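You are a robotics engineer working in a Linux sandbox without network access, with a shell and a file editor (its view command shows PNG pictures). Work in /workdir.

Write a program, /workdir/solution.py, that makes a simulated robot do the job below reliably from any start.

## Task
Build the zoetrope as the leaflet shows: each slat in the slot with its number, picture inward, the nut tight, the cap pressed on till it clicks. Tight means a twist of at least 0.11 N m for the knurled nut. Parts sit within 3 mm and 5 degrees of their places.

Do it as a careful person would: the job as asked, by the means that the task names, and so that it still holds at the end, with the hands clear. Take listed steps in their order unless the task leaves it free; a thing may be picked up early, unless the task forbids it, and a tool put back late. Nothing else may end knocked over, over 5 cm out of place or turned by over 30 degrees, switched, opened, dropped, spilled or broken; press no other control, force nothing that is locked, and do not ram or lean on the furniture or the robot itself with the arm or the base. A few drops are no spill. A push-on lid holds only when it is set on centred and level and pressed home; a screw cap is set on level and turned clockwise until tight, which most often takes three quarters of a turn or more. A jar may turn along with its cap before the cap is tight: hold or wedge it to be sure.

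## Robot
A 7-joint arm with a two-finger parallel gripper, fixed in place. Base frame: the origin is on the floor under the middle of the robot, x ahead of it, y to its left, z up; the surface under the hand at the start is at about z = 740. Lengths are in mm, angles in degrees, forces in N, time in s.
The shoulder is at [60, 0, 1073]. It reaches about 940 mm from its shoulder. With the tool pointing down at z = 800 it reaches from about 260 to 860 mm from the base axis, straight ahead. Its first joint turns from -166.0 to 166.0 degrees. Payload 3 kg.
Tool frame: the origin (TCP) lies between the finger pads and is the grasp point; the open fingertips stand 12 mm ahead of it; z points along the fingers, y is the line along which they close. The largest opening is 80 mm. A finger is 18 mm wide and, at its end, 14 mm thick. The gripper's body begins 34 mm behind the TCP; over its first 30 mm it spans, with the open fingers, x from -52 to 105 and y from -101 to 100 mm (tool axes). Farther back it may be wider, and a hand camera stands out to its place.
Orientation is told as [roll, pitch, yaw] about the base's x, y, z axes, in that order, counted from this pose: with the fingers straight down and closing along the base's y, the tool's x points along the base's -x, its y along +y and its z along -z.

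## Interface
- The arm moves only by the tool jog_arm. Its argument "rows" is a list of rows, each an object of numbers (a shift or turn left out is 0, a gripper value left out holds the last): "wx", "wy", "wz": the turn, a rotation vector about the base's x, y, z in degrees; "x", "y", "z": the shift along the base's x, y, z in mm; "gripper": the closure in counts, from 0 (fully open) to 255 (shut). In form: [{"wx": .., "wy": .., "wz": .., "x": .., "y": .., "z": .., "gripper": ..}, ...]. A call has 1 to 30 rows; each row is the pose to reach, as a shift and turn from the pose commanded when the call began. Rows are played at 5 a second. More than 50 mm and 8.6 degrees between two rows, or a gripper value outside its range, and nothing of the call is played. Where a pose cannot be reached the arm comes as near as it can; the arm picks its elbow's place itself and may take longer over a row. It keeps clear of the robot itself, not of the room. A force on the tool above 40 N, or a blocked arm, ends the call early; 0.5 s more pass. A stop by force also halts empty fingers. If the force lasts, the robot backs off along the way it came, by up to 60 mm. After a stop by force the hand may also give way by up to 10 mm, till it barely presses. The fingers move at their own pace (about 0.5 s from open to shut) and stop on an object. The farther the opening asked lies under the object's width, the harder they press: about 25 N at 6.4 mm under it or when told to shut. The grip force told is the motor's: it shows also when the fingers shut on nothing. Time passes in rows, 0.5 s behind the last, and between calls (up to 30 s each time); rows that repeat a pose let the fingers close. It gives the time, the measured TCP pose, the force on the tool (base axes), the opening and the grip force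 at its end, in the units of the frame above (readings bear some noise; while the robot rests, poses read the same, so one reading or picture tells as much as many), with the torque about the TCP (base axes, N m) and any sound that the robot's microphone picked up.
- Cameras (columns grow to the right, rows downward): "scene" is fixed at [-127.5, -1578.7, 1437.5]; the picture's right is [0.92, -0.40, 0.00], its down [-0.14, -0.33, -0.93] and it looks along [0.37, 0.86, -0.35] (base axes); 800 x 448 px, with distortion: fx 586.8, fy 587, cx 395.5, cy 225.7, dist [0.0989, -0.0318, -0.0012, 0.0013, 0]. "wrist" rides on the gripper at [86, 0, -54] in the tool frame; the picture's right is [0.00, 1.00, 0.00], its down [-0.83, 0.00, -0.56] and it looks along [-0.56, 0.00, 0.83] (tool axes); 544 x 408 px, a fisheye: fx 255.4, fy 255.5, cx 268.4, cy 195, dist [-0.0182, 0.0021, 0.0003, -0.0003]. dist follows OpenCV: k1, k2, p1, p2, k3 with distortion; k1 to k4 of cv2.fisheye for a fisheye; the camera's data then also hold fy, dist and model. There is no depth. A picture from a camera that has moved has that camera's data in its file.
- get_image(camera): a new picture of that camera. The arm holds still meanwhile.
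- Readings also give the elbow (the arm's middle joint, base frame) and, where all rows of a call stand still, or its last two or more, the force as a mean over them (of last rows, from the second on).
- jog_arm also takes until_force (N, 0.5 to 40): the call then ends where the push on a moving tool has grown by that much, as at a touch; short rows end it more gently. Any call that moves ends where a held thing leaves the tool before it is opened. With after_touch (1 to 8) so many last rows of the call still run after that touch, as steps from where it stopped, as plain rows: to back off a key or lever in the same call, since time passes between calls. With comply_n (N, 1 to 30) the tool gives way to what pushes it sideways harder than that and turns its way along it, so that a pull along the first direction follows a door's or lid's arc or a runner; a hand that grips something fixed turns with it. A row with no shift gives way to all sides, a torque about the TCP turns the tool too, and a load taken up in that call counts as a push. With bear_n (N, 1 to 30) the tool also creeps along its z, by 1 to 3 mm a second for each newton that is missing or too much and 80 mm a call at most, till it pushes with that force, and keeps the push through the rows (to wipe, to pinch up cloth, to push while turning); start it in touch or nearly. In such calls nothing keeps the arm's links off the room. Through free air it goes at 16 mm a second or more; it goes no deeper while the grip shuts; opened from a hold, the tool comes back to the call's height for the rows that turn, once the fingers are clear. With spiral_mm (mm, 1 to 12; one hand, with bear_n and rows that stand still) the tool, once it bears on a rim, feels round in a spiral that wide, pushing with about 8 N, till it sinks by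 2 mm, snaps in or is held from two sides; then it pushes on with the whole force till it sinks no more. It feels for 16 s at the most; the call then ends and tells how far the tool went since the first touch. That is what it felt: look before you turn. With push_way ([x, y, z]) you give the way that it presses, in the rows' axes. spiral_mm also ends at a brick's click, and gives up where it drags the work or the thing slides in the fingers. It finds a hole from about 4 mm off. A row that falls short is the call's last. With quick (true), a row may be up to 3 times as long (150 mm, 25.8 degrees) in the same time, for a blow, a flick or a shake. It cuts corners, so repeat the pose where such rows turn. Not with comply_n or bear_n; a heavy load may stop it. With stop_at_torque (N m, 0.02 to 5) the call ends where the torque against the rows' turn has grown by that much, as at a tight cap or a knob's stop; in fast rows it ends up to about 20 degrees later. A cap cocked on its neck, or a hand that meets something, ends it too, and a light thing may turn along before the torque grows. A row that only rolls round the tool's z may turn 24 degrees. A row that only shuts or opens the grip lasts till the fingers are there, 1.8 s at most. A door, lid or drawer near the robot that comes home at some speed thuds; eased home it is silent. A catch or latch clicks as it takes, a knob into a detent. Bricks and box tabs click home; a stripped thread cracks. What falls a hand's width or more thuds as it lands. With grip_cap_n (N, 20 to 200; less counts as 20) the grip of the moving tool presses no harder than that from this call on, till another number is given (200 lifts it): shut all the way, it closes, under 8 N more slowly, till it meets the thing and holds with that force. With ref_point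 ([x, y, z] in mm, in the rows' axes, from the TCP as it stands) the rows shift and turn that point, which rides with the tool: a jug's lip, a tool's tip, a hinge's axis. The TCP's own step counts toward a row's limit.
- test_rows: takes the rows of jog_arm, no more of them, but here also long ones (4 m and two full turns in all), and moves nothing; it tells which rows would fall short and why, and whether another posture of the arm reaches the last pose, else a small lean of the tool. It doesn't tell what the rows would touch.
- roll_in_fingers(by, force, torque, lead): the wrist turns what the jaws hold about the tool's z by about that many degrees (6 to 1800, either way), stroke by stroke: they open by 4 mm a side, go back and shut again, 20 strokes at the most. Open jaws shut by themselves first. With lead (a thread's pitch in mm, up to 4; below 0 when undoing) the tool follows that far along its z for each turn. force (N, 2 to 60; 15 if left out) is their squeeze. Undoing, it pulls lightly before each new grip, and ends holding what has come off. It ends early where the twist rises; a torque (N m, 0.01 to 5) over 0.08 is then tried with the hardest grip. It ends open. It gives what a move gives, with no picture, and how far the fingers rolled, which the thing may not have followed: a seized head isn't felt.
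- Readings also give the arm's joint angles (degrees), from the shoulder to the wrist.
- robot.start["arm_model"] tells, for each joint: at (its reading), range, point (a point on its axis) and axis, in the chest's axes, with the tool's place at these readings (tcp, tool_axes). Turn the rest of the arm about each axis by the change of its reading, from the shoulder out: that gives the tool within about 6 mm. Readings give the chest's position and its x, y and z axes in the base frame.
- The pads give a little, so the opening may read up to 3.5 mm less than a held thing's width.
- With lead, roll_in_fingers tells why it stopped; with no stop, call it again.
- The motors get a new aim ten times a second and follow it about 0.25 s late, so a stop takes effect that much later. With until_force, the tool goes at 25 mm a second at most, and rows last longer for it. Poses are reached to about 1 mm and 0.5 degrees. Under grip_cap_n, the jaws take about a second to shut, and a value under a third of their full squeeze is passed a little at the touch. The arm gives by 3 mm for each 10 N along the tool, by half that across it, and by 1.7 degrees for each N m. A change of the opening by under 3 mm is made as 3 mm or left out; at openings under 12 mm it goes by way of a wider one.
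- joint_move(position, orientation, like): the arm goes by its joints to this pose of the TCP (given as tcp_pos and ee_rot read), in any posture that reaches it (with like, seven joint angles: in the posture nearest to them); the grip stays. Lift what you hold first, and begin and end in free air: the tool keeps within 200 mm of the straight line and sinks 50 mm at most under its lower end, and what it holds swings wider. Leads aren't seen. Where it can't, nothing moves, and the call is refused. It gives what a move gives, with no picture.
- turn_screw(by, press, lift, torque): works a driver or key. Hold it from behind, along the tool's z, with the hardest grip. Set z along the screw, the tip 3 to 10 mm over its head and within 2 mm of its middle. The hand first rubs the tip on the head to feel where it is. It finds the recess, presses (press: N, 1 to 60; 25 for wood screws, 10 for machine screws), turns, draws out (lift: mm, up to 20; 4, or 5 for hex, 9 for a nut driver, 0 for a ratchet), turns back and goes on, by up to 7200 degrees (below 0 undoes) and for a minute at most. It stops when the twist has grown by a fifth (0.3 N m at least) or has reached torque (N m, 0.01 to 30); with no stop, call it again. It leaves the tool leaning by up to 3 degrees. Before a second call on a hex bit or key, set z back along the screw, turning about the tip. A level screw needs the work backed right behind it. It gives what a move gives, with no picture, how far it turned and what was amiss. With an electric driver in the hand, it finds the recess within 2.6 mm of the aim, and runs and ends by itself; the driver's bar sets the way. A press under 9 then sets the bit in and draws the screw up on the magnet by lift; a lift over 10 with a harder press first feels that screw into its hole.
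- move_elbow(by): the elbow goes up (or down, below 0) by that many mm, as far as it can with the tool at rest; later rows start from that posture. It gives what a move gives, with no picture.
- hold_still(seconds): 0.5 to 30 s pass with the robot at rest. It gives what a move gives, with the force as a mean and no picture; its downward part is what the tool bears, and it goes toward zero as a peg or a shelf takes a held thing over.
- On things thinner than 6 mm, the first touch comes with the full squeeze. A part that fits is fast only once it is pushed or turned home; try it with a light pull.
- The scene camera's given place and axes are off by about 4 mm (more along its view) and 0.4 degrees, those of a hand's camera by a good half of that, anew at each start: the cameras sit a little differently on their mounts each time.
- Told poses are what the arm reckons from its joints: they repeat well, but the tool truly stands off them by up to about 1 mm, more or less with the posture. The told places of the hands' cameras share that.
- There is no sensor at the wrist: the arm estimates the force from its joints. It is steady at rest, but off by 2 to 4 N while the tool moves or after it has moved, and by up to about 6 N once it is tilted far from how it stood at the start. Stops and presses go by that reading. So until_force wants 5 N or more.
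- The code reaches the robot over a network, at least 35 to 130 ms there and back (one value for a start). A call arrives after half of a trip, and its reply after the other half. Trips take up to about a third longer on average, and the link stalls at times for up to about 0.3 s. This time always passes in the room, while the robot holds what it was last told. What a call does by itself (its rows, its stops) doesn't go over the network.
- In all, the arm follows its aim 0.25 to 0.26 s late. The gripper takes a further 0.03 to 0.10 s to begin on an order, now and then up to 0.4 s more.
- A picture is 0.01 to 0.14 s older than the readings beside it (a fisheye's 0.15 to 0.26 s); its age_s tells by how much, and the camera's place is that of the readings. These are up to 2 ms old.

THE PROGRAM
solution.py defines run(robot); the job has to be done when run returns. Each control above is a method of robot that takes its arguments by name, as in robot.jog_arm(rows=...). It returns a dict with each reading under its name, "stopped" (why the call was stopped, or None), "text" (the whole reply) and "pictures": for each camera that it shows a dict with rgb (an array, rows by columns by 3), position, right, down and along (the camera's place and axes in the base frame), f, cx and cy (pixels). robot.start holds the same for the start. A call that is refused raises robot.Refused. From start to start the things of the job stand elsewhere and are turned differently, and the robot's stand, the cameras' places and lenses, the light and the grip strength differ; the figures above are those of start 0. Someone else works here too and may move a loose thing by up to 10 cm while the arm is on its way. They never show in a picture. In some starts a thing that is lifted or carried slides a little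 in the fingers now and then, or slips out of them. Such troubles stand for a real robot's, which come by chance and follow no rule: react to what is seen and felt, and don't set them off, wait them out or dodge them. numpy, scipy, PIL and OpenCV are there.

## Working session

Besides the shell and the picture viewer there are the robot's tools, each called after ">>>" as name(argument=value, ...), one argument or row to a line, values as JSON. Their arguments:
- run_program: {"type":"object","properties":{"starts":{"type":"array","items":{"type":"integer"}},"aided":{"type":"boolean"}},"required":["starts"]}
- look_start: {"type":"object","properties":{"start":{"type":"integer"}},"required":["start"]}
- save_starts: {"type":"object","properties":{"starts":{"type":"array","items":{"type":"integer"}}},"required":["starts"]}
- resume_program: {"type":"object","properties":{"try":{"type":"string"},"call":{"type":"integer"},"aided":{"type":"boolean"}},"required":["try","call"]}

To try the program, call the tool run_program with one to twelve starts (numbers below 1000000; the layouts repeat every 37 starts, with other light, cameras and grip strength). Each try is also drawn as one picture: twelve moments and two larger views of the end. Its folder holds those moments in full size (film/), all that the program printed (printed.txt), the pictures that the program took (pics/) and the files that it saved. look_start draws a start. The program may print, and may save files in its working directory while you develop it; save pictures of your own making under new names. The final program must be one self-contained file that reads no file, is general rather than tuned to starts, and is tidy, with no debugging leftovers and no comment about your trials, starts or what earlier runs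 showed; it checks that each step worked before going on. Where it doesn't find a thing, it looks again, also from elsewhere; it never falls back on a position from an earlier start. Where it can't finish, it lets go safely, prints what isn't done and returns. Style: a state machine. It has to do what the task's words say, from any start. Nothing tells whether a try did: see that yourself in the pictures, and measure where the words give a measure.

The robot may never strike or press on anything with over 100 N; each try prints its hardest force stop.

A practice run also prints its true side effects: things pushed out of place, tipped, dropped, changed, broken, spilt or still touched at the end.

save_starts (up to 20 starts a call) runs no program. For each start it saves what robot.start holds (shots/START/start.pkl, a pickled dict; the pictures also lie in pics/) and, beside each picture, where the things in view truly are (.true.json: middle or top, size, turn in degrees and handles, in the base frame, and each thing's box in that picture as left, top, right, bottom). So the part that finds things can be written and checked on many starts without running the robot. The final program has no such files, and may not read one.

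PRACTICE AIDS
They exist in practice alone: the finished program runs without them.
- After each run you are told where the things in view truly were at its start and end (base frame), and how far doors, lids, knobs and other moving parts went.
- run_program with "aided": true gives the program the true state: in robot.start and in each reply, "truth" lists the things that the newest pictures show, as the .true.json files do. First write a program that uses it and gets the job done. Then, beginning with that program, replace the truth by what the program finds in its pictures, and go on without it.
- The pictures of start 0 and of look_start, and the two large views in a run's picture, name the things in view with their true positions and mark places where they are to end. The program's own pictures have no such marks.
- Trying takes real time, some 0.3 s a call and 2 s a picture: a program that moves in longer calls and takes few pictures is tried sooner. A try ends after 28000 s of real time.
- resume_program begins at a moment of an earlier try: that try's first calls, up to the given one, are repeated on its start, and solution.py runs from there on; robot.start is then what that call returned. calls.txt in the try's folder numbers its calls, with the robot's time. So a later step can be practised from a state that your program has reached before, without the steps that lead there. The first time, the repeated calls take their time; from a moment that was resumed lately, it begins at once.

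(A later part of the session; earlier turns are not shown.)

```bash
cd /workdir && cat src/60_spot.py src/65_hunt.py src/70_bench.py src/75_pilot.py
```

```text
# ---------------------------------------------------------------- spotting things by colour

# Red over green and green over blue, as logarithms, against the bench's wood.
TINTS = {"wood": (0.0, 0.0), "brown": (0.29, -0.09), "grey": (-0.18, -0.40), "green": (-0.53, -0.26),
         "red": (0.70, -0.28), "brass": (0.07, 0.55)}


def tone_of(colours):
    """Red over green, green over blue, and brightness, all as logarithms."""
    r, g, b = np.moveaxis(np.log(colours + 4), -1, 0)
    return np.stack([r - g, g - b, g], -1)


def wood_tone(views, disk):
    """The tone of the bench round the disk."""
    points = disk.world(np.stack([ring(radius, 0, 72) for radius in (115, 125, 135)]))
    return np.median(np.concatenate([tone_of(c[shown]) for c, shown in (view.sample(points) for view in views)]), 0)


def likeness(tone, tint):
    """How much a tone, told against the bench's wood, looks like a tint and like no other."""
    near = {name: np.exp(-((tone[..., 0] - a) ** 2 + (tone[..., 1] - b) ** 2) / (0.008 + 0.09 * (a * a + b * b)))
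            for name, (a, b) in TINTS.items()}
    return near[tint] / (sum(near.values()) + 0.03)


def rainbow(colours):
    """Hue as the angle of a complex number, and saturation as its size."""
    return (colours @ np.exp(2j * np.pi * np.arange(3) / 3)) / (colours.sum(-1) + 20)


class Plan:
    """What several views show on a level square."""

    def __init__(self, views, centre, half, step, wood=np.zeros(3)):
        self.grid, self.step, self.wood = level_grid(centre, centre[2], half, step), step, wood.astype(np.float32)
        self.layers = []
        for view in views:
            colours, shown = view.sample(self.grid)
            steep = unit(view.origin - self.grid)[..., 2]
            self.layers.append((colours, (shown * np.clip(steep - 0.4, 0, 1) ** 2).astype(np.float32)))

    def mean(self, measure):
        """The views' weighted mean of a measure of colour."""
        return sum(w * measure(c) for c, w in self.layers) / (sum(w for _, w in self.layers) + 0.01)

    def tint(self, name):
        return self.mean(lambda colours: likeness(tone_of(colours) - self.wood, name))

    def darker(self, than):
        return self.mean(lambda colours: np.clip((self.wood[2] - than - np.log(colours.max(-1) + 4)) / 0.4, 0, 1))

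    def bare(self):
        """Where some view shows the bench's wood."""
        return np.max([(w > 0) * likeness(tone_of(c) - self.wood, "wood") for c, w in self.layers], 0)

    def within(self, place, radius):
        return np.hypot(self.grid[..., 0] - place[0], self.grid[..., 1] - place[1]) < radius

    def ring_mean(self, image, inner, outer, twist=0):
        """The mean over a ring round each cell, optionally unwinding a phase that goes round with it."""
        reach = int(outer / self.step)
        x, y = np.mgrid[-reach:reach + 1, -reach:reach + 1] * self.step
        kernel = ((np.hypot(x, y) >= inner) & (np.hypot(x, y) <= outer)).astype(float)
        if twist:
            return fftconvolve(image, kernel * np.exp(1j * twist * np.arctan2(-y, -x)) / kernel.sum(), "same")
        return cv2.filter2D(image.astype(np.float32), -1, kernel / kernel.sum())

    def peaks(self, score, least, spacing, most=4):
        """The cells where a score is best, best first."""
        score, found = score.copy(), []
        while len(found) < most and score.max() > least:
            found.append(np.unravel_index(score.argmax(), score.shape))
            score[self.within(self.grid[found[-1]], spacing)] = least
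        return found

    def match(self, layers, facings, least, most):
        """The poses at which a pattern of boxes fits best.

        A layer is an image with its boxes: weight, depth from and to, width from and to.
        """
        reach = int(max(np.abs(boxes)[:, 1:].max() for _, boxes in layers) * 1.1 / self.step)
        x, y = np.mgrid[-reach:reach + 1, -reach:reach + 1] * self.step
        scores = np.zeros((len(facings), *self.grid.shape[:2]), np.float32)
        for score, (c, s, _) in zip(scores, heading(facings)):
            u, v = c * x + s * y, c * y - s * x
            for image, boxes in layers:
                masks = [(weight, (u >= u0) & (u <= u1) & (v >= v0) & (v <= v1)) for weight, u0, u1, v0, v1 in boxes]
                score += cv2.filter2D(image.astype(np.float32), -1, sum(w * m / m.sum() for w, m in masks))
        return [upright(self.grid[cell], facings[scores.argmax(0)[cell]])
                for cell in self.peaks(scores.max(0), least, 200, most)]


def spot_disk(plan):
    """Places where the disk's ring of hues shows, best first."""
    swirl = plan.ring_mean(plan.mean(rainbow), 28, 78, twist=1)
    return [plan.grid[cell] for cell in plan.peaks(abs(swirl), 0.12, 100, 2)]


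def slot_one(views, centre):
    """The heading of slot 1 that fits the hues round the middle of the disk's floor best."""
    angles = np.arange(0, 360, 2.0)
    points = centre + np.arange(36, 76, 6.0)[:, None, None] * heading(angles)
    hues = sum((rainbow(colours) * shown).sum(0) for colours, shown in (view.sample(points) for view in views))
    sector = np.round((angles[:, None] - angles) / 30).astype(int) % 12
    return angles[(np.exp(-1j * np.radians(Slat.HUES[sector])) @ hues).real.argmax()]


def spot_round(plan, tint, inner, outer, least, masked=False):
    """Places where a ring or disc of this tint stands out from what is round it, best first."""
    alike = plan.tint(tint)
    score = plan.ring_mean(alike, inner, 0.9 * outer) - plan.ring_mean(alike, outer + 6, outer + 18)
    return [plan.grid[cell] for cell in plan.peaks(np.where(masked, 0, score), least, max(outer, 25))]


def spot_racks(plan, facing, filled=Rack.slots):
    """Rows of black slat heads that face roughly this way."""
    boxes = [(1 / len(filled), -3, 3, slot.place[1] - 18, slot.place[1] + 18) for slot in filled]
    boxes += [(-0.5, 14, 26, -150, 150), (-0.5, -26, -14, -150, 150),
              (-0.2, -3, 3, 164, 200), (-0.2, -3, 3, -200, -164)]
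    return plan.match([(plan.darker(0.35), boxes)], facing + np.arange(-44, 45, 1.5), 0.15, 4)


def spot_leaflet(plan, facing):
    """The leaflet, by its pale patch with wood round it."""
    bare, half = plan.bare(), Leaflet.WIDTH / 2
    patch = (-50, -2, -half, half)
    round_it = [(1, 2, 24, -half, half), (0.5, -50, 10, half + 4, half + 30), (0.5, -50, 10, -half - 30, -half - 4)]
    return plan.match([((1 - bare) * plan.tint("grey"), [(1, *patch)]), (bare, [(-1, *patch), *round_it])],
                      facing + np.arange(-44, 45, 2.0), 1.7, 1)


def ball_colour(views, slat):
    """The colour, as by rainbow, of the ball on a slat with this pose; 0 where no view faces it."""
    heights = np.arange(Slat.PANEL_BOTTOM + 4, Slat.PANEL_TOP - 3, 1.5)
    points = slat.world(lattice(Slat.THICK / 2, np.arange(-4, 5, 2), heights).reshape(5, -1, 3))
    total, weight = 0j, 1e-3
    for view in views:
        squareness = unit(view.origin - points[0, 0]) @ slat.axes[:, 0]
        colours, shown = view.sample(points)
        if squareness > 0.2 and shown.all():
            hues = rainbow(colours).mean(0)
            total += squareness ** 2 * hues[np.argsort(abs(hues))[-7:]].mean()
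            weight += squareness ** 2
    return total / weight


def hue_error(colour, hue):
    return np.where(abs(colour) < 0.08, 180, abs(wrap(np.angle(colour, deg=True) - hue)))


# ---------------------------------------------------------------- finding a thing that has fallen

def paint_evidence(view, thing, wood):
    """For each pixel and each paint of a thing, how much it speaks for (up to 1) or against (down to -1) it."""
    tone = tone_of(view.rgb) - wood
    bare, light = likeness(tone, "wood"), np.log(view.rgb.max(2) + 4)
    dark = np.clip((np.average(light, weights=bare ** 4 + 1e-6) - 0.45 - light) / 0.3, 0, 1)
    if thing in SLATS:
        layers = [dark * (1 - bare) * (1 - likeness(tone, "green")), (1 - dark) * likeness(tone, "grey"),
                  (1 - bare) * np.clip(2 - hue_error(rainbow(view.rgb) / 2, thing.hue) / 10, 0, 1)]
    else:
        layers = [likeness(tone, thing.tint)]
    return np.stack([2 * blur(layer.astype(np.float32), 1) - 1 for layer in layers], -1)


def pixel_weights(view, solids):
    """How much each pixel counts: less where it shows a known thing, and nothing where it shows the hand."""
    pixels = np.mgrid[:view.rgb.shape[1], :view.rgb.shape[0]].T
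    weights = np.ones(pixels.shape[:2], np.float32)
    radii = 8 * view.focal[0] / np.linalg.norm(solids - view.origin, axis=1)
    for pixel, radius in zip(view.pixels(solids).round().astype(int).tolist(), radii):
        cv2.circle(weights, pixel, int(radius), 0.3, -1)
    return weights * view.sample(view.origin + 300 * view.rays(pixels))[1]


class Hunt:
    """Looks for a thing that may lie in any way, by how well its skin matches the paints that some views show."""

    def __init__(self, thing, views, bench):
        self.thing, self.views, self.bench = thing, views, bench
        self.chance = np.random.default_rng(0)
        self.weights = [pixel_weights(view, bench.solids((thing,))) for view in views]
        self.evidence = [paint_evidence(view, thing, bench.wood) * weights[..., None]
                         for view, weights in zip(views, self.weights)]

    def seeds(self, centre, half, shoulder):
        """The places over the bench that look most like some paint of it in all views."""
        plan = Plan(self.views, at(centre, self.bench.table), half + 100, 4, self.bench.wood)
        over_bench = plan.ring_mean(plan.tint("wood"), 0, 130) > 0.3
        over_bench &= plan.within(centre, half) & ~plan.within(shoulder, 240)
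        grids, alike = plan.grid + lattice(0, 0, [5, 20, 40, 65, 90])[:, None, None], 0
        for view, evidence in zip(self.views, self.evidence):
            values, shown = view.sample(grids, blur(evidence.max(2), min(self.thing.box[0, 3] / 5, 4)))
            alike = alike + values * shown
        return [grids[alike.argmax(0)[cell]][cell] for cell in plan.peaks(alike.max(0) * over_bench, 0.1, 45, 5)]

    def score(self, middles, axes):
        """For each of many poses, the area of skin that matches less that which does not, and the area in sight."""
        points, normals, paints = self.thing.skin
        points = middles[:, None] + (points - self.thing.middle) @ axes.transpose(0, 2, 1)
        normals, matched, seen = normals @ axes.transpose(0, 2, 1), 0, 0
        for view, weights, evidence in zip(self.views, self.weights, self.evidence):
            pixels = np.clip(view.pixels(points).round(), 0, np.array(weights.shape[::-1]) - 1).astype(int)
            areas = np.maximum((normals * unit(view.origin - middles)[:, None]).sum(2), 0)
            matched += (areas * evidence[pixels[..., 1], pixels[..., 0], paints]).sum(1)
            seen += (areas * weights[pixels[..., 1], pixels[..., 0]]).sum(1)
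        return matched, seen

    def flipped(self, middles, axes):
        flips = turn(np.array(self.thing.flips))
        return np.repeat(middles, len(flips), 0), (axes[:, None] @ flips).reshape(-1, 3, 3)

    def climb(self, seed):
        """The best pose near a seed, by keeping the best of many and shaking them less and less."""
        body = self.thing.points - self.thing.middle
        middles, axes = np.tile(seed, (3000, 1)), Rotation.random(3000, self.chance).as_matrix()
        for shake in np.geomspace(0.35, 0.015, 16):
            steps = shake * self.chance.uniform(0, 1, (len(middles), 1))
            middles = middles + np.abs(body).max() * steps * self.chance.normal(size=middles.shape)
            axes = turn(90 * steps * self.chance.normal(size=middles.shape)) @ axes
            middles[:, 2] = np.maximum(middles[:, 2], self.bench.table - (axes[:, 2] @ body.T).min(1))
            best = np.argsort(-self.score(middles, axes)[0])[:60]
            flips = self.flipped(middles[best], axes[best])
            middles, axes = (np.r_[np.repeat(all_[best], 12, 0), more] for all_, more in zip((middles, axes), flips))
        return Pose(middles[0] - axes[0] @ self.thing.middle, axes[0])

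    def judge(self, guess):
        """A pose fitted from a guess and turned the right way round, and how far it can be trusted, up to 1."""
        thing = self.thing
        fit = fit_outline(self.views, thing.outline, guess, FREE / 2, 4)
        middles, axes = self.flipped(fit.pose.world(thing.middle)[None], fit.pose.axes[None])
        matched, seen = self.score(middles, axes)
        best = matched.argmax()
        return Pose(middles[0] - axes[best] @ thing.middle, axes[best]), (round(fit.share(60),2), round(matched[best] / (seen[best]+1),2), int(matched[best]))
# ---------------------------------------------------------------- what is known of the bench

class Bench:
    """Where everything was seen last: each thing's holder, if it has one, and its pose on that.

    Things that have been taken up or have gone missing since are away.
    """

    def __init__(self):
        self.table = 740.0
        self.wood = np.zeros(3)
        self.free_spots = np.zeros((0, 3))
        self.stands = {}
        self.away = set()
        self.done = []

    @property
    def next(self):
        """The first thing of the leaflet that is not in its place yet."""
        return next((thing for thing in ORDER if thing not in self.done), None)

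    def knows(self, thing):
        return thing in self.stands and thing not in self.away

    def holder(self, thing):
        return self.stands[thing][0]

    def pose(self, thing):
        holder, pose = self.stands[thing]
        return self.pose(holder).carry(pose) if holder else pose

    def place(self, thing):
        return self.pose(thing).place

    def home(self, thing):
        holder, pose = HOMES[thing]
        return self.pose(holder).carry(pose)

    def slats_in(self, holder):
        return [slat for slat in SLATS if self.knows(slat) and self.holder(slat) is holder]

    def filled(self, holder):
        return [self.stands[slat][1] for slat in self.slats_in(holder)]

    def put(self, thing, holder, pose):
        self.stands[thing] = holder, pose
        self.away.discard(thing)

    def enter(self, thing, pose):
        """Notes where a thing was seen; the disk on its spindle also tells where the foot is."""
        if thing is DISK and DISK in self.done:
            self.put(FOOT, None, upright(at(pose.place, self.table)))
            self.put(DISK, FOOT, HOMES[DISK][1].spun(pose.facing))
        else:
            self.put(thing, None, pose)

    def mount(self, thing):
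        self.put(thing, *HOMES[thing])
        self.done.append(thing)

    def imagined(self, thing, pose):
        """The bench as it would be with a thing at another pose."""
        other = copy(self)
        other.stands, other.away, other.done = dict(self.stands), set(self.away), list(self.done)
        other.enter(thing, pose)
        return other

    def before(self, thing):
        """The bench as it will be when this thing's turn has come."""
        later = self.imagined(FOOT, self.pose(FOOT))
        for earlier in ORDER[:ORDER.index(thing)]:
            if earlier not in self.done:
                later.mount(earlier)
        return later

    def solids(self, without=()):
        """Points on everything but these things."""
        things = (thing for thing in self.stands if thing not in without and thing not in self.away)
        return np.concatenate([np.zeros((1, 3)), *(self.pose(thing).world(thing.points) for thing in things)])

    def tallest(self):
        """The height of the highest thing but the leaflet."""
        return max(self.table + Foot.SPINDLE, self.solids((LEAFLET,))[:, 2].max())

    def mark_extent(self):
        """Notes the spots among the kit, where there is surely bench to set something down on."""
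        hull = cv2.convexHull(self.solids((LEAFLET,))[:, :2].astype(np.float32))
        spots = level_grid(self.place(FOOT), self.table, 700, 20).reshape(-1, 3)
        self.free_spots = spots[[cv2.pointPolygonTest(hull, (x, y), True) > 35 for x, y, _ in spots]]


# ---------------------------------------------------------------- moving clear of things

class Pilot:
    """Chooses poses that the arm reaches with room to spare, and takes it there over the top of things.

    Its load is the thing in the hand with the grip on it, told in that thing's frame.
    """

    def __init__(self, arm, bench):
        self.arm, self.chain, self.bench = arm, arm.chain, bench
        self.load = None

    def room(self, grip, solids):
        """The hand's least distance from the bench and these points; the fingers may come nearer."""
        local = grip.local(solids[np.abs(solids - grip.place).max(1) < 220])
        local[:, 1] = abs(local[:, 1])
        return min(box_distance(local, HAND), 3 * box_distance(local, grip.fingers),
                   grip.place[2] - box_depth(HAND, grip.axes) - self.bench.table)

    def link_room(self, joints, solids):
        """The least distance of the wrist and the forearm from these points."""
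        tool, points, pivots = self.chain.forward(joints)
        wrist = points[5]
        near = solids[solids[:, 2] > min(wrist[2], tool.place[2] + 100) - 100]
        return min(cylinder_distance(near, tool.place, tool.axes[:, 2], -290, -105, 45),
                   cylinder_distance(near, wrist, pivots[5], -50, 135, 52),
                   cylinder_distance(near, wrist + 80 * pivots[5], pivots[4], -180, 0, 50),
                   cylinder_distance(near, wrist, pivots[4], -400, -100, 60),
                   wrist[2] - 70 - self.bench.table)

    def reaches(self, poses, solids=np.zeros((1, 3))):
        for pose in poses:
            joints = self.chain.solve(pose)
            if joints is None or self.link_room(joints, solids) < 5:
                return False
        return True

    def choose(self, grips, without=(), rises=(0,), least=4, accept=lambda grip: True):
        """The least disliked grip that has room and is in reach at all these rises; None if there is none."""
        solids, best = self.bench.solids(without), None
        for grip in sorted(grips, key=lambda grip: grip.cost):
            if best and grip.cost >= best.cost:
                break
            way = [grip.backed(rise) for rise in rises]
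            if not all(map(self.chain.spans, way)):
                continue
            room = min(self.room(pose, solids) for pose in (*way, way[0].backed(45), way[0].backed(90)))
            grip = grip.dearer(max(25 - room, 0) ** 2 / 8)
            if room > least and (not best or grip.cost < best.cost) and self.reaches(way, solids) and accept(grip):
                best = grip
        return best

    def within_reach(self, pose):
        """The nearest pose at this height and azimuth that the arm reaches; None if there is none."""
        inward = heading(self.chain.azimuth(pose.place)) * np.sign(550 - apart(pose.place, self.chain.shoulder))
        poses = (pose.shifted(by * inward) for by in range(0, 200, 10))
        return next((pose for pose in poses if self.chain.solve(pose) is not None), None)

    def _climb(self, pose, height):
        """Poses from here up to a height, straight above it as far as the arm's reach allows."""
        way = [pose]
        for z in np.linspace(pose.place[2], height, int(np.ceil((height - pose.place[2]) / 30)) + 1)[1:]:
            way.append(self.within_reach(way[-1].raised(z - way[-1].place[2])))
            if way[-1] is None:
                return None
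        return way

    def _drop(self, tool):
        """How far the fingers or the load hang below the TCP."""
        if not self.load:
            return 14.0
        thing, grip = self.load
        return max(14.0, tool.place[2] - grip.holding(tool).world(thing.points)[:, 2].min())

    def _swing_is_clear(self, start, end, solids):
        for joints in np.linspace(start, end, int(np.abs(end - start).max() / 4) + 2):
            tool = self.chain.forward(joints)[0]
            room = min(self.room(Grip(tool.place, tool.axes), solids), self.link_room(joints, solids))
            if self.load:
                thing, grip = self.load
                room = min(room, box_distance(grip.holding(tool).local(solids), thing.box))
            if room < 12:
                return False
        return True

    def _route(self, goal):
        """The way up, the joints to swing through and the way down."""
        arm, solids = self.arm, self.bench.solids()
        solids = solids[solids[:, 2] > self.bench.table + 60]
        lowest = max(self.bench.tallest() + max(map(self._drop, (arm.aim, goal))) + 16, arm.aim.place[2], goal.place[2])
        for height, via in product(np.arange(lowest, max(1100, lowest + 50), 40), (False, True)):
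            up, down = self._climb(arm.aim, height), self._climb(goal, height)
            end = self.chain.solve(down[-1]) if up and down else None
            if end is None:
                continue
            start = self.chain.solve(up[-1], arm.joints)
            stops = [arm.joints if start is None else start, end]
            if via:
                middle = (stops[0] + end) / 2
                stops.insert(1, np.r_[middle[0], -15, 0, 130, 0, 60, middle[6]])
            if all(self._swing_is_clear(a, b, solids) for a, b in zip(stops, stops[1:])):
                return up, stops, down[::-1]
        raise Setback("there is no clear way to the next pose")

    def travel(self, goal):
        """Goes up, swings across and comes down to a grip; empty fingers take its opening on the way."""
        arm = self.arm
        up, stops, down = self._route(goal)
        arm.follow(up[1:])
        if not self.load and abs(arm.gap - goal.opening) > 3:
            arm.fingers(goal.opening, 1)
        legs = [joints for a, b in zip(stops, stops[1:])
                for joints in np.linspace(a, b, int(abs(b[0] - a[0]) / 60) + 2)[1:]]
        for joints in legs[:-1]:
            arm.swing_to(self.chain.forward(joints)[0], joints)
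        arm.swing_to(down[0], legs[-1])
        arm.follow(down[1:])
```

```bash
cd /workdir && cat src/78_scout.py src/80_plan.py src/85_hand.py
```

```text
# ---------------------------------------------------------------- looking for things

# Turn from the azimuth, height above the bench, lean, and shift outward and to the left.
CALIBRATION_POSES = [(-90, 250, 0, 0, 0), (-90, 165, 0, 30, -30), (0, 165, 0, 0, 50), (0, 190, 25, 75, -40),
                     (90, 165, 0, -30, -30), (90, 250, 0, 0, 60), (180, 165, 0, 0, 0), (90, 190, 22, 0, 60)]


class Scout:
    """Takes pictures, and enters what they show in the bench's model."""

    def __init__(self, arm, bench, pilot):
        self.arm, self.bench, self.pilot = arm, bench, pilot
        self.just_found = None

    def look_from(self, poses):
        """Views from these poses or from as near as the arm gets; those that it cannot get to are left out."""
        views = []
        for pose in filter(None, map(self.pilot.within_reach, poses)):
            with suppress(Setback):
                self.pilot.travel(Grip(pose.place, pose.axes))
                views.append(self.arm.look())
        if not views:
            raise Setback("there is no place to look from")
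        return views

    def look_over(self, place, height, spins):
        """Views from above a place, with the hand turned in several ways."""
        azimuth = self.arm.chain.azimuth(place)
        return self.look_from(Pose(at(place, self.bench.table + height), tool_axes(azimuth + spin)) for spin in spins)

    def sweep(self, reach, azimuths, lean):
        azimuths = np.unique(np.clip(azimuths, -105, 105))
        if abs(azimuths[-1] - self.arm.joints[0]) < abs(azimuths[0] - self.arm.joints[0]):
            azimuths = azimuths[::-1]
        return self.look_from(Pose(self.arm.chain.polar(reach, azimuth, self.bench.table + 320),
                                   tool_axes(azimuth, lean)) for azimuth in azimuths)

    def plan(self, views, centre, height, half, step):
        return Plan(views, at(centre, self.bench.table + height), half, step, self.bench.wood)

    def calibrate_on_disk(self):
        bench, disk = self.bench, self.bench.place(DISK)
        frame = upright(disk, self.arm.chain.azimuth(disk))
        views = self.look_from(frame.carry(Pose(np.array([out, left, height]), tool_axes(spin, lean)))
                               for spin, height, lean, out, left in CALIBRATION_POSES)
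        errors, table, left_over = calibrate([view.shot for view in views], disk, bench.table)
        if left_over > 0.5:
            raise Setback("the pictures of the disk do not agree")
        self.arm.errors, bench.table = errors, table
        return [View(view.shot, errors) for view in views]

    def survey(self, shift):
        """Looks over the whole bench, sets the camera right, and finds the kit."""
        arm, bench = self.arm, self.bench
        views = self.sweep(400, np.arange(-105, 106, 35) + shift, 0)
        spots = spot_disk(self.plan(views, arm.chain.shoulder, Disk.FLOOR, 850, 4))
        if not spots:
            raise Setback("the disk does not show")
        bench.enter(DISK, upright(at(spots[0], bench.table)))
        bench.wood = wood_tone(views, bench.pose(DISK))
        near = self.calibrate_on_disk()
        views = [View(view.shot, arm.errors) for view in views]
        if not (self.find_disk(near, spots[0], 30) and self.find_foot(views, arm.chain.shoulder, 850)):
            raise Setback("the disk or the foot does not show")
        self.chart(views + self.sweep(660, arm.chain.azimuth(bench.place(FOOT)) + np.arange(-66, 67, 22) + shift / 2, 20))

    def chart(self, views):
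        bench, foot = self.bench, self.bench.place(FOOT)
        if not (self.find_foot(views, foot, 110) and self.find_hoop(views, foot, 700)):
            raise Setback("the foot or the hoop does not show")
        facing = bearing_of(bench.place(HOOP) - bench.place(DISK)) + 90
        facing += 180 * (heading(facing) @ (self.arm.chain.shoulder - foot) < 0)
        leaflets = spot_leaflet(self.plan(views, foot, 0, 800, 4), facing)
        if not leaflets or not self.find_racks(views, facing):
            raise Setback("the leaflet or a rack does not show")
        bench.enter(LEAFLET, leaflets[0])
        low, high = (self.plan(views, foot, height, 750, 3) for height in (10, 30))
        for part in (COLUMN, BEARING, COLLAR, NUT, CAP):
            self.pick_out(part, views, high if part is COLUMN else low, 0.25)
        bench.mark_extent()

    def accept(self, thing, fits, least, points=12):
        """Enters the best of some fits, if enough of its outline lies on edges."""
        best = max(fits, key=lambda fit: fit.share(points), default=None)
        if best is None or best.share(points) < least:
            return False
        self.bench.enter(thing, upright(best.pose.place, best.pose.facing))
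        return True

    def find_disk(self, views, centre, half):
        bench = self.bench
        floor = at(centre, (bench.home(DISK).place[2] if DISK in bench.done else bench.table) + Disk.FLOOR)
        for guess in [floor] + spot_disk(Plan(views, floor, half + 80, 2.0)):
            fit = fit_outline(views, partial(DISK.outline, filled=bench.filled(DISK)),
                              upright(guess - Disk.FLOOR * UP, slot_one(views, guess)), TURNING, 7, lines=True)
            hues_agree = abs(wrap(fit.pose.facing - slot_one(views, fit.pose.world(Disk.FLOOR * UP)))) < 10
            if hues_agree and self.accept(DISK, [fit], 0.6, 30):
                return True
        return False

    def fit_standing(self, thing, views, guesses, reach):
        return [fit_outline(views, thing.outline, upright(at(guess, self.bench.table)), SLIDING, reach)
                for guess in guesses]

    def find_foot(self, views, centre, half):
        guesses = spot_round(self.plan(views, centre, Foot.EDGE, half + Foot.RADIUS, 3), "green", 0, Foot.RADIUS, 0.4)
        return self.accept(FOOT, self.fit_standing(FOOT, views, guesses, 7), 0.4, 30)

    def find_hoop(self, views, centre, half):
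        plan = self.plan(views, centre, Hoop.HEIGHT, half + Hoop.SKIRT, 3)
        guesses = spot_round(plan, "red", Hoop.INNER, Hoop.SKIRT + 8, 0.3)
        return self.accept(HOOP, self.fit_standing(HOOP, views, guesses, 7), 0.3, 40)

    def fit_racks(self, views, centre, half, facing, filled):
        plan = self.plan(views, centre, Rack.FLOOR + Slat.HEIGHT - 5, half + 220, 3)
        return [fit_outline(views, posed(Slat.head, *filled), guess.raised(self.bench.table - guess.place[2]),
                            TURNING / 1.5, 5) for guess in spot_racks(plan, facing, filled)]

    def find_racks(self, views, facing):
        """Finds both full racks, and numbers their slats by the hues of the balls."""
        bench = self.bench
        fits = sorted(self.fit_racks(views, bench.place(FOOT), 380, facing, Rack.slots), key=Fit.share)[-2:]
        colours = np.array([ball_colour(views, fit.pose.carry(slot)) for fit in fits for slot in Rack.slots])
        errors = hue_error(colours[:, None], Slat.HUES)
        slots, numbers = linear_sum_assignment(errors ** 2)
        if len(fits) < 2 or errors[slots, numbers].max() > 25:
            return False
        for rack, fit in zip(RACKS, fits):
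            self.accept(rack, [fit], 0)
        for (rack, slot), index in zip(product(RACKS, Rack.slots), numbers):
            bench.put(SLATS[index], rack, slot)
        return True

    def pick_out(self, part, views, plan, least):
        """Finds a small part that stands on the bench, by its tint and then by its outline."""
        bench = self.bench
        depth, side, _ = np.moveaxis(bench.pose(LEAFLET).local(plan.grid), -1, 0)
        masked = (depth < 0) & (abs(side) < Leaflet.WIDTH / 2)
        masked |= plan.within(bench.place(DISK), Disk.RADIUS * (DISK not in bench.done))
        masked |= plan.within(bench.place(HOOP), Hoop.SKIRT + 4) & ~plan.within(bench.place(HOOP), Hoop.INNER - 4)
        guesses = spot_round(plan, part.tint, part.hole, part.radius, 0.2, masked)
        return self.accept(part, self.fit_standing(part, views, guesses, 5), least)

    def find(self, thing, views, centre, half):
        """Finds a thing that stands by itself, within this distance of a place."""
        if thing in RACKS:
            fits = self.fit_racks(views, centre, half, self.bench.pose(thing).facing, self.bench.filled(thing))
            return self.accept(thing, [fit for fit in fits if self.holds_its_slats(thing, views, fit.pose)], 0.4)
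        finder = {DISK: self.find_disk, FOOT: self.find_foot, HOOP: self.find_hoop}.get(thing)
        if finder:
            return finder(views, centre, half)
        far = half > 60
        plan = self.plan(views, centre, thing.height - 4, half + 2 * thing.radius, 3 if far else 1.5)
        return self.pick_out(thing, views, plan, 0.35 if far else 0.5)

    def holds_its_slats(self, rack, views, pose):
        return np.median([hue_error(ball_colour(views, pose.carry(slot)), slat.hue)
                          for slat, slot in zip(self.bench.slats_in(rack), self.bench.filled(rack))]) < 25

    def check(self, thing, view, half=30):
        """Measures a thing anew from close by; one that a search has just found may fail to show in one view."""
        if not self.find(thing, [view], self.bench.place(thing), half) and thing is not self.just_found:
            raise Lost(thing)

    def check_spindle(self, view):
        self.check(DISK if DISK in self.bench.done else FOOT, view, 20)

    def check_drum(self, view):
        """Sees by the heads of its slats that the full drum stands where it stood."""
        drum = self.bench.pose(DISK)
        fit = fit_outline([view], posed(Slat.head, *DISK.slots), drum, TURNING, 5)
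        if (fit.share(30) < 0.3 or apart(fit.pose.place, drum.place) > 4) and DISK is not self.just_found:
            raise Lost(DISK)

    def face_slat(self, slat, grip):
        """A view of the front of a slat in its rack, with the hand turned much as for this grip."""
        pose, solids = self.bench.pose(slat), self.bench.solids((slat, self.bench.holder(slat)))
        ball, stands = pose.world(Slat.HEIGHT / 2 * UP), []
        for yaw, front, rise in product((60, 90, 120, -60, -90, -120), (90, 60), (135, 165, 195, 225)):
            stand = pose.carry(Grip(np.array([front, 0, rise]), tool_axes(yaw), grip.opening))
            sight = stand.world(CAMERA) - ball
            hidden = cylinder_distance(solids, ball, unit(sight), 30, np.linalg.norm(sight), 0) < 12
            if unit(sight) @ pose.axes[:, 0] > 0.3:
                stands.append(stand.dearer(rise / 10 - front / 6 + angle_between(stand.axes, grip.axes) / 10 + 99 * hidden))
        stand = self.pilot.choose(stands)
        if stand is None:
            raise Setback(f"there is no place from which to look at {slat.name}")
        self.pilot.travel(stand)
        return self.arm.look()

    def check_slat(self, slat, view):
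        """Measures a slat in its rack anew, and tells its pose."""
        bench = self.bench
        rack, slot = bench.stands[slat]
        row = fit_outline([view], posed(Slat.head, *bench.filled(rack)), bench.pose(rack),
                          TURNING * [0.5, 0.5, 1, 1, 1, 0.15], 7)
        own = fit_outline([view], Slat.head, row.pose.carry(slot), np.array([0.5, 0.5, 0.01, 0.01, 2, 0.3]), 4)
        if own.share() > 0.5 and hue_error(ball_colour([view], own.pose), slat.hue) < 25:
            self.accept(rack, [row], 0)
            return upright(own.pose.place, own.pose.facing)
        if slat is self.just_found:
            return bench.pose(slat)
        raise Lost(slat)

    def is_home(self, part, views):
        """Whether a part shows at its place on the spindle."""
        home = self.bench.home(part)
        if part is DISK:
            fit = fit_outline(views, DISK.outline, home.spun(slot_one(views, home.world(Disk.FLOOR * UP))), TURNING, 5, True)
        else:
            fit = fit_outline(views, part.outline, home, SLIDING / 4, 3)
        return fit.share() > 0.5 and apart(fit.pose.place, home.place) < 2.5

    def search(self, thing, lost_at):
        """Looks for a thing from farther and farther up."""
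        bench, views = self.bench, []
        centre = bench.place(thing if thing in bench.stands else FOOT) if lost_at is None else lost_at
        holder = bench.holder(thing) if thing in bench.stands else None
        for height, spins, half in ((230, (60, -60, -180), 150), (320, (0, -90, 90), 350)):
            views += self.look_over(centre, height, spins)
            self.just_found = thing
            if thing is self.bench.next and thing in STACK[:4] and self.is_home(thing, views):
                return bench.mount(thing)
            if thing in SLATS:
                if holder in RACKS and self.stands_in(thing, views, bench.pose(thing)):
                    return bench.put(thing, *bench.stands[thing])
            elif self.find(thing, views, centre, half):
                return
        raise GiveUp(f"the {thing.name} is not to be found")

    def stands_in(self, slat, views, slot):
        fit = fit_outline(views, Slat.head, slot, np.array([0.5, 0.5, 0.01, 0.01, 3, 0.3]), 7)
        return fit.share() > 0.5 and hue_error(ball_colour(views, fit.pose), slat.hue) < 25


# ---------------------------------------------------------------- thinking ahead

YAWS = np.arange(0, 360, 15.0)


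def from_above(grip):
    return grip.axes[2, 2] < -0.52 and abs(grip.axes[2, 1]) < 0.45


class Planner:
    """Works out where to take hold and where to put things, on the bench as it is or as it will be."""

    def __init__(self, arm, bench):
        self.arm, self.bench, self.pilot = arm, bench, Pilot(arm, bench)

    def on(self, bench):
        return Planner(self.arm, bench)

    def best(self, grips, without, rises, **demands):
        """The best of some grips, with a small liking for those that turn the hand least."""
        grips = [grip.dearer(angle_between(self.arm.aim.axes, grip.axes) / 60) for grip in grips if from_above(grip)]
        return self.pilot.choose(grips, without, rises, **demands)

    def grip(self, thing, grips=None, **demands):
        """The best grip on a thing where it is."""
        pose = self.bench.pose(thing)
        grips = [pose.carry(grip).over(self.bench.table) for grip in (thing.grips if grips is None else grips)]
        return self.best(grips, (thing,), (0, thing.rise), **demands)

    def true_grip(self, thing, **demands):
        return self.grip(thing, [grip for grip in thing.grips if grip.true], **demands)

    def is_handy(self, thing):
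        """Whether there will be a good grip on a thing when its turn has come."""
        return self.on(self.bench.before(thing)).true_grip(thing, least=7) is not None

    def fits_home(self, slat, grip):
        """Whether a slat that is taken with this grip can go into its slot as the drum stands."""
        seated = self.bench.home(slat).carry(self.bench.pose(slat).relate(grip))
        return self.pilot.choose([seated], (slat,), (0, 25)) is not None

    def easy_slats(self, facings):
        """For each facing of the drum, how many of the next slats could go in without turning it."""
        bench, counts = self.bench, np.zeros(len(facings), int)
        for count, slat in enumerate(slat for slat in SLATS if slat not in bench.done and bench.knows(slat)):
            sides = ([grip for grip in slat.grips if grip.true and side * grip.axes[0, 1] > 0] for side in (1, -1))
            grips = [bench.pose(slat).relate(grip) for grip in map(partial(self.grip, slat), sides) if grip]
            for i in np.flatnonzero(counts == count):
                slots = [upright(bench.home(DISK).place, facings[i] + by).carry(HOMES[slat][1]) for by in (-5, 5)]
                counts[i] += any(self.pilot.reaches(slot.carry(grip) for slot in slots)
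                                 for grip in grips or slat.straight)
        return counts

    def over_spindle(self, part, grip):
        """The tool's pose that holds a part over the spindle's tip; the disk is turned to suit its slats."""
        tip = self.bench.pose(FOOT).world((Foot.SPINDLE + 14) * UP)
        grips = [replace(upright(tip, yaw).carry(grip), cost=0) for yaw in YAWS]
        if part is DISK:
            costs = 8 * (12 - self.easy_slats(YAWS))
        else:
            costs = [abs(wrap(grip.facing - self.arm.chain.azimuth(tip) - 225)) / 10 for grip in grips]
        return self.best(map(Grip.dearer, grips, costs), (FOOT, *STACK), (0, -65 if part.slides else -20))

    def free_spot(self, thing, grip):
        """The tool's pose that sets a thing down where there will be a good grip on it."""
        bench = self.bench
        taken = cKDTree(np.r_[bench.solids(), bench.before(HOOP).pose(DISK).world(DISK.points)][:, :2])
        space = taken.query(bench.free_spots[:, :2])[0] - thing.box[0, 3]
        ways = np.linalg.norm(bench.free_spots - self.arm.aim.place, axis=1) + 20 * np.clip(60 - space, 0, None)
        for spot in [bench.free_spots[i] for i in np.argsort(ways) if space[i] > 20][:240:3]:
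            later = self.on(bench.before(thing).imagined(thing, upright(spot)))
            if later.grip(thing, thing.straight, least=14):
                down = self.best((upright(spot, yaw).carry(grip) for yaw in YAWS), (), (0, 45))
                if down:
                    return down
        return None

    def free_slot(self, slat, grip, holders):
        """A holder with a free slot that a slat can be stood in with this grip, and taken from again."""
        for holder in holders:
            for slot in sorted(set(holder.slots) - set(self.bench.filled(holder)), key=lambda s: abs(s.place[1])):
                pose = self.bench.pose(holder).carry(slot)
                if (self.pilot.choose([pose.carry(grip)], (), (0, 40), least=7)
                        and self.on(self.bench.imagined(slat, pose)).grip(slat, slat.straight, least=7)):
                    return holder, slot
        return None

    def drum_turn(self, turns):
        """The first of these turns that can be made by a slat in the drum, with that slat and its grip."""
        drum = self.bench.pose(DISK)
        for by, slat in product(turns, self.bench.slats_in(DISK)[::-1]):
            arc = [drum.spun(angle) for angle in np.linspace(0, by, int(abs(by) / 10) + 2)]
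            grip = self.grip(slat, slat.straight,
                             accept=lambda grip: self.pilot.reaches(pose.carry(drum.relate(grip)) for pose in arc))
            if grip:
                return by, slat, grip
        return None

    def rack_shift(self, thing, dragged):
        """A short drag of a rack that makes a thing handy, with the slat and the grip to drag it by."""
        bench = self.bench
        racks = [rack for rack in RACKS if apart(bench.place(rack), bench.place(thing)) < 290]
        for length, rack, direction in product((16, 30, 42), racks, range(0, 360, 30)):
            by, slats = length * heading(direction) - dragged[rack], bench.slats_in(rack)
            after = self.on(bench.imagined(rack, bench.pose(rack).shifted(by)))
            if not (self.has_way(rack, by) and all(map(after.is_handy, (thing, *slats)))):
                continue
            for slat in sorted(slats, key=lambda slat: apart(bench.place(slat), bench.place(rack))):
                grip = self.grip(slat, slat.straight, least=7,
                                 accept=lambda grip: after.pilot.choose([grip.shifted(by)], (slat,), (0, 45)))
                if grip:
                    return by, slat, grip
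        return None

    def has_way(self, rack, by):
        """Whether a rack with its slats can slide so far without meeting anything, now or later."""
        bench, load = self.bench, (rack, *self.bench.slats_in(rack))
        others = cKDTree(np.r_[bench.solids(load), bench.before(HOOP).solids(load)])
        points = np.concatenate([bench.pose(thing).world(thing.points) for thing in load])
        gaps = [others.query(points + share * by)[0].min() for share in (0, 0.33, 0.67, 1)]
        return min(gaps) > min(gaps[0] - 1, 16)


# ---------------------------------------------------------------- holding and letting go

# Where to try again, along the thing's x and y, when it lands on a rim. The second try is sure to land on it.
HOLE_SEARCH = [(0, 0), (4.5, 0), (1.2, 0), (-1.2, 0), (0, 1.2), (0, -1.2), (1.6, 1.6), (-1.6, -1.6), (1.6, -1.6),
               (-1.6, 1.6), (2.8, 0), (-2.8, 0), (0, 2.8), (0, -2.8)]
SLOT_SEARCH = [(0, 0), (-4.5, 0), (0, 1.8), (0, -1.8), (1.5, 0), (-1.5, 0), (0, 3.6), (0, -3.6), (3, 0), (-3, 0)]


class Hand:
    """Takes hold of things, feels them into their holes, and lets them go."""

    def __init__(self, arm, bench, pilot):
        self.arm, self.bench, self.pilot = arm, bench, pilot

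    @property
    def thing(self):
        return self.pilot.load and self.pilot.load[0]

    @property
    def grip(self):
        return self.pilot.load[1]

    @property
    def pose(self):
        """The pose that is commanded for the thing in the hand."""
        return self.grip.holding(self.arm.aim)

    def holds(self):
        return bool(self.pilot.load) and self.arm.gap > self.grip.width - max(2.5, self.grip.width / 6)

    def check_hold(self):
        if not self.holds():
            raise Setback("the fingers hold nothing")

    def reach_for(self, grip):
        """Goes down to a grip from above it, feeling for anything in the way."""
        arm = self.arm
        arm.line(grip.backed(max(20, arm.aim.place[2] - grip.place[2])), grip.opening)
        if arm.feel(grip, 12, step=5):
            raise Setback("the fingers met something on their way down")
        arm.line(grip, rest=1)

    def close_on(self, grip):
        self.reach_for(grip)
        self.arm.fingers(0)
        if not -max(2.5, grip.width / 6) < self.arm.gap - grip.width < 2.5:
            raise Setback(f"the fingers shut to {self.arm.gap:.1f} mm instead of {grip.width:.1f} mm")

    def take(self, thing, pose, grip):
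        self.close_on(grip)
        miss = grip.local(self.arm.tool.place) * [1, 0, 1]
        self.pilot.load = thing, pose.relate(replace(grip, place=grip.world(miss)))
        self.bench.away.add(thing)
        self.arm.line(grip.backed(24), step=8)
        self.check_hold()

    def bring(self, pose, **pace):
        """Moves what is held straight to a pose."""
        self.arm.line(pose.carry(self.grip), **pace)

    def sink(self, mouth, depth, force):
        """Lowers what is held through a pose; tells how far below that it gets, up to a depth."""
        self.bring(mouth.raised(self.pose.place[2] - mouth.place[2]), step=3, swing=2, rest=2)
        met = self.arm.feel(mouth.raised(-depth).carry(self.grip), force)
        self.check_hold()
        return mouth.place[2] - self.grip.holding(self.arm.tool).place[2] if met else depth

    def feel_in(self, mouth, depth, enough, force, shifts):
        """Lowers what is held into a slot or onto the spindle; tells how deep it went.

        Where it lands on the rim, it tries a little to the sides. A thing that has slid down in the fingers lands
        early each time, so a try also counts as in where it sinks by enough more than another one.
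        """
        sinks = {mouth.raised(0): 0.0}
        for over in (mouth.shifted(mouth.axes @ [*shift, 0]) for shift in shifts):
            sinks[over] = self.sink(over, depth, force)
            if sinks[over] > min(sinks.values()) + enough:
                return sinks[over]
            self.arm.lift(11, step=4)
            best = max(list(sinks)[1:], key=sinks.get)
            if sinks[best] > sinks[over] + enough:
                return self.sink(best, depth, force)
        raise Setback(f"the {self.thing.name} does not go in")

    def release(self, opening, rise, rows=3, step=8.0):
        self.arm.fingers(opening, rows)
        self.pilot.load = None
        self.arm.line(self.arm.aim.backed(rise), step=step)

    def release_slat(self):
        """Opens just enough to let go, so that the fingers keep the slat upright while it settles."""
        self.release(self.grip.width + 3.5, 24, rows=8, step=6)
```

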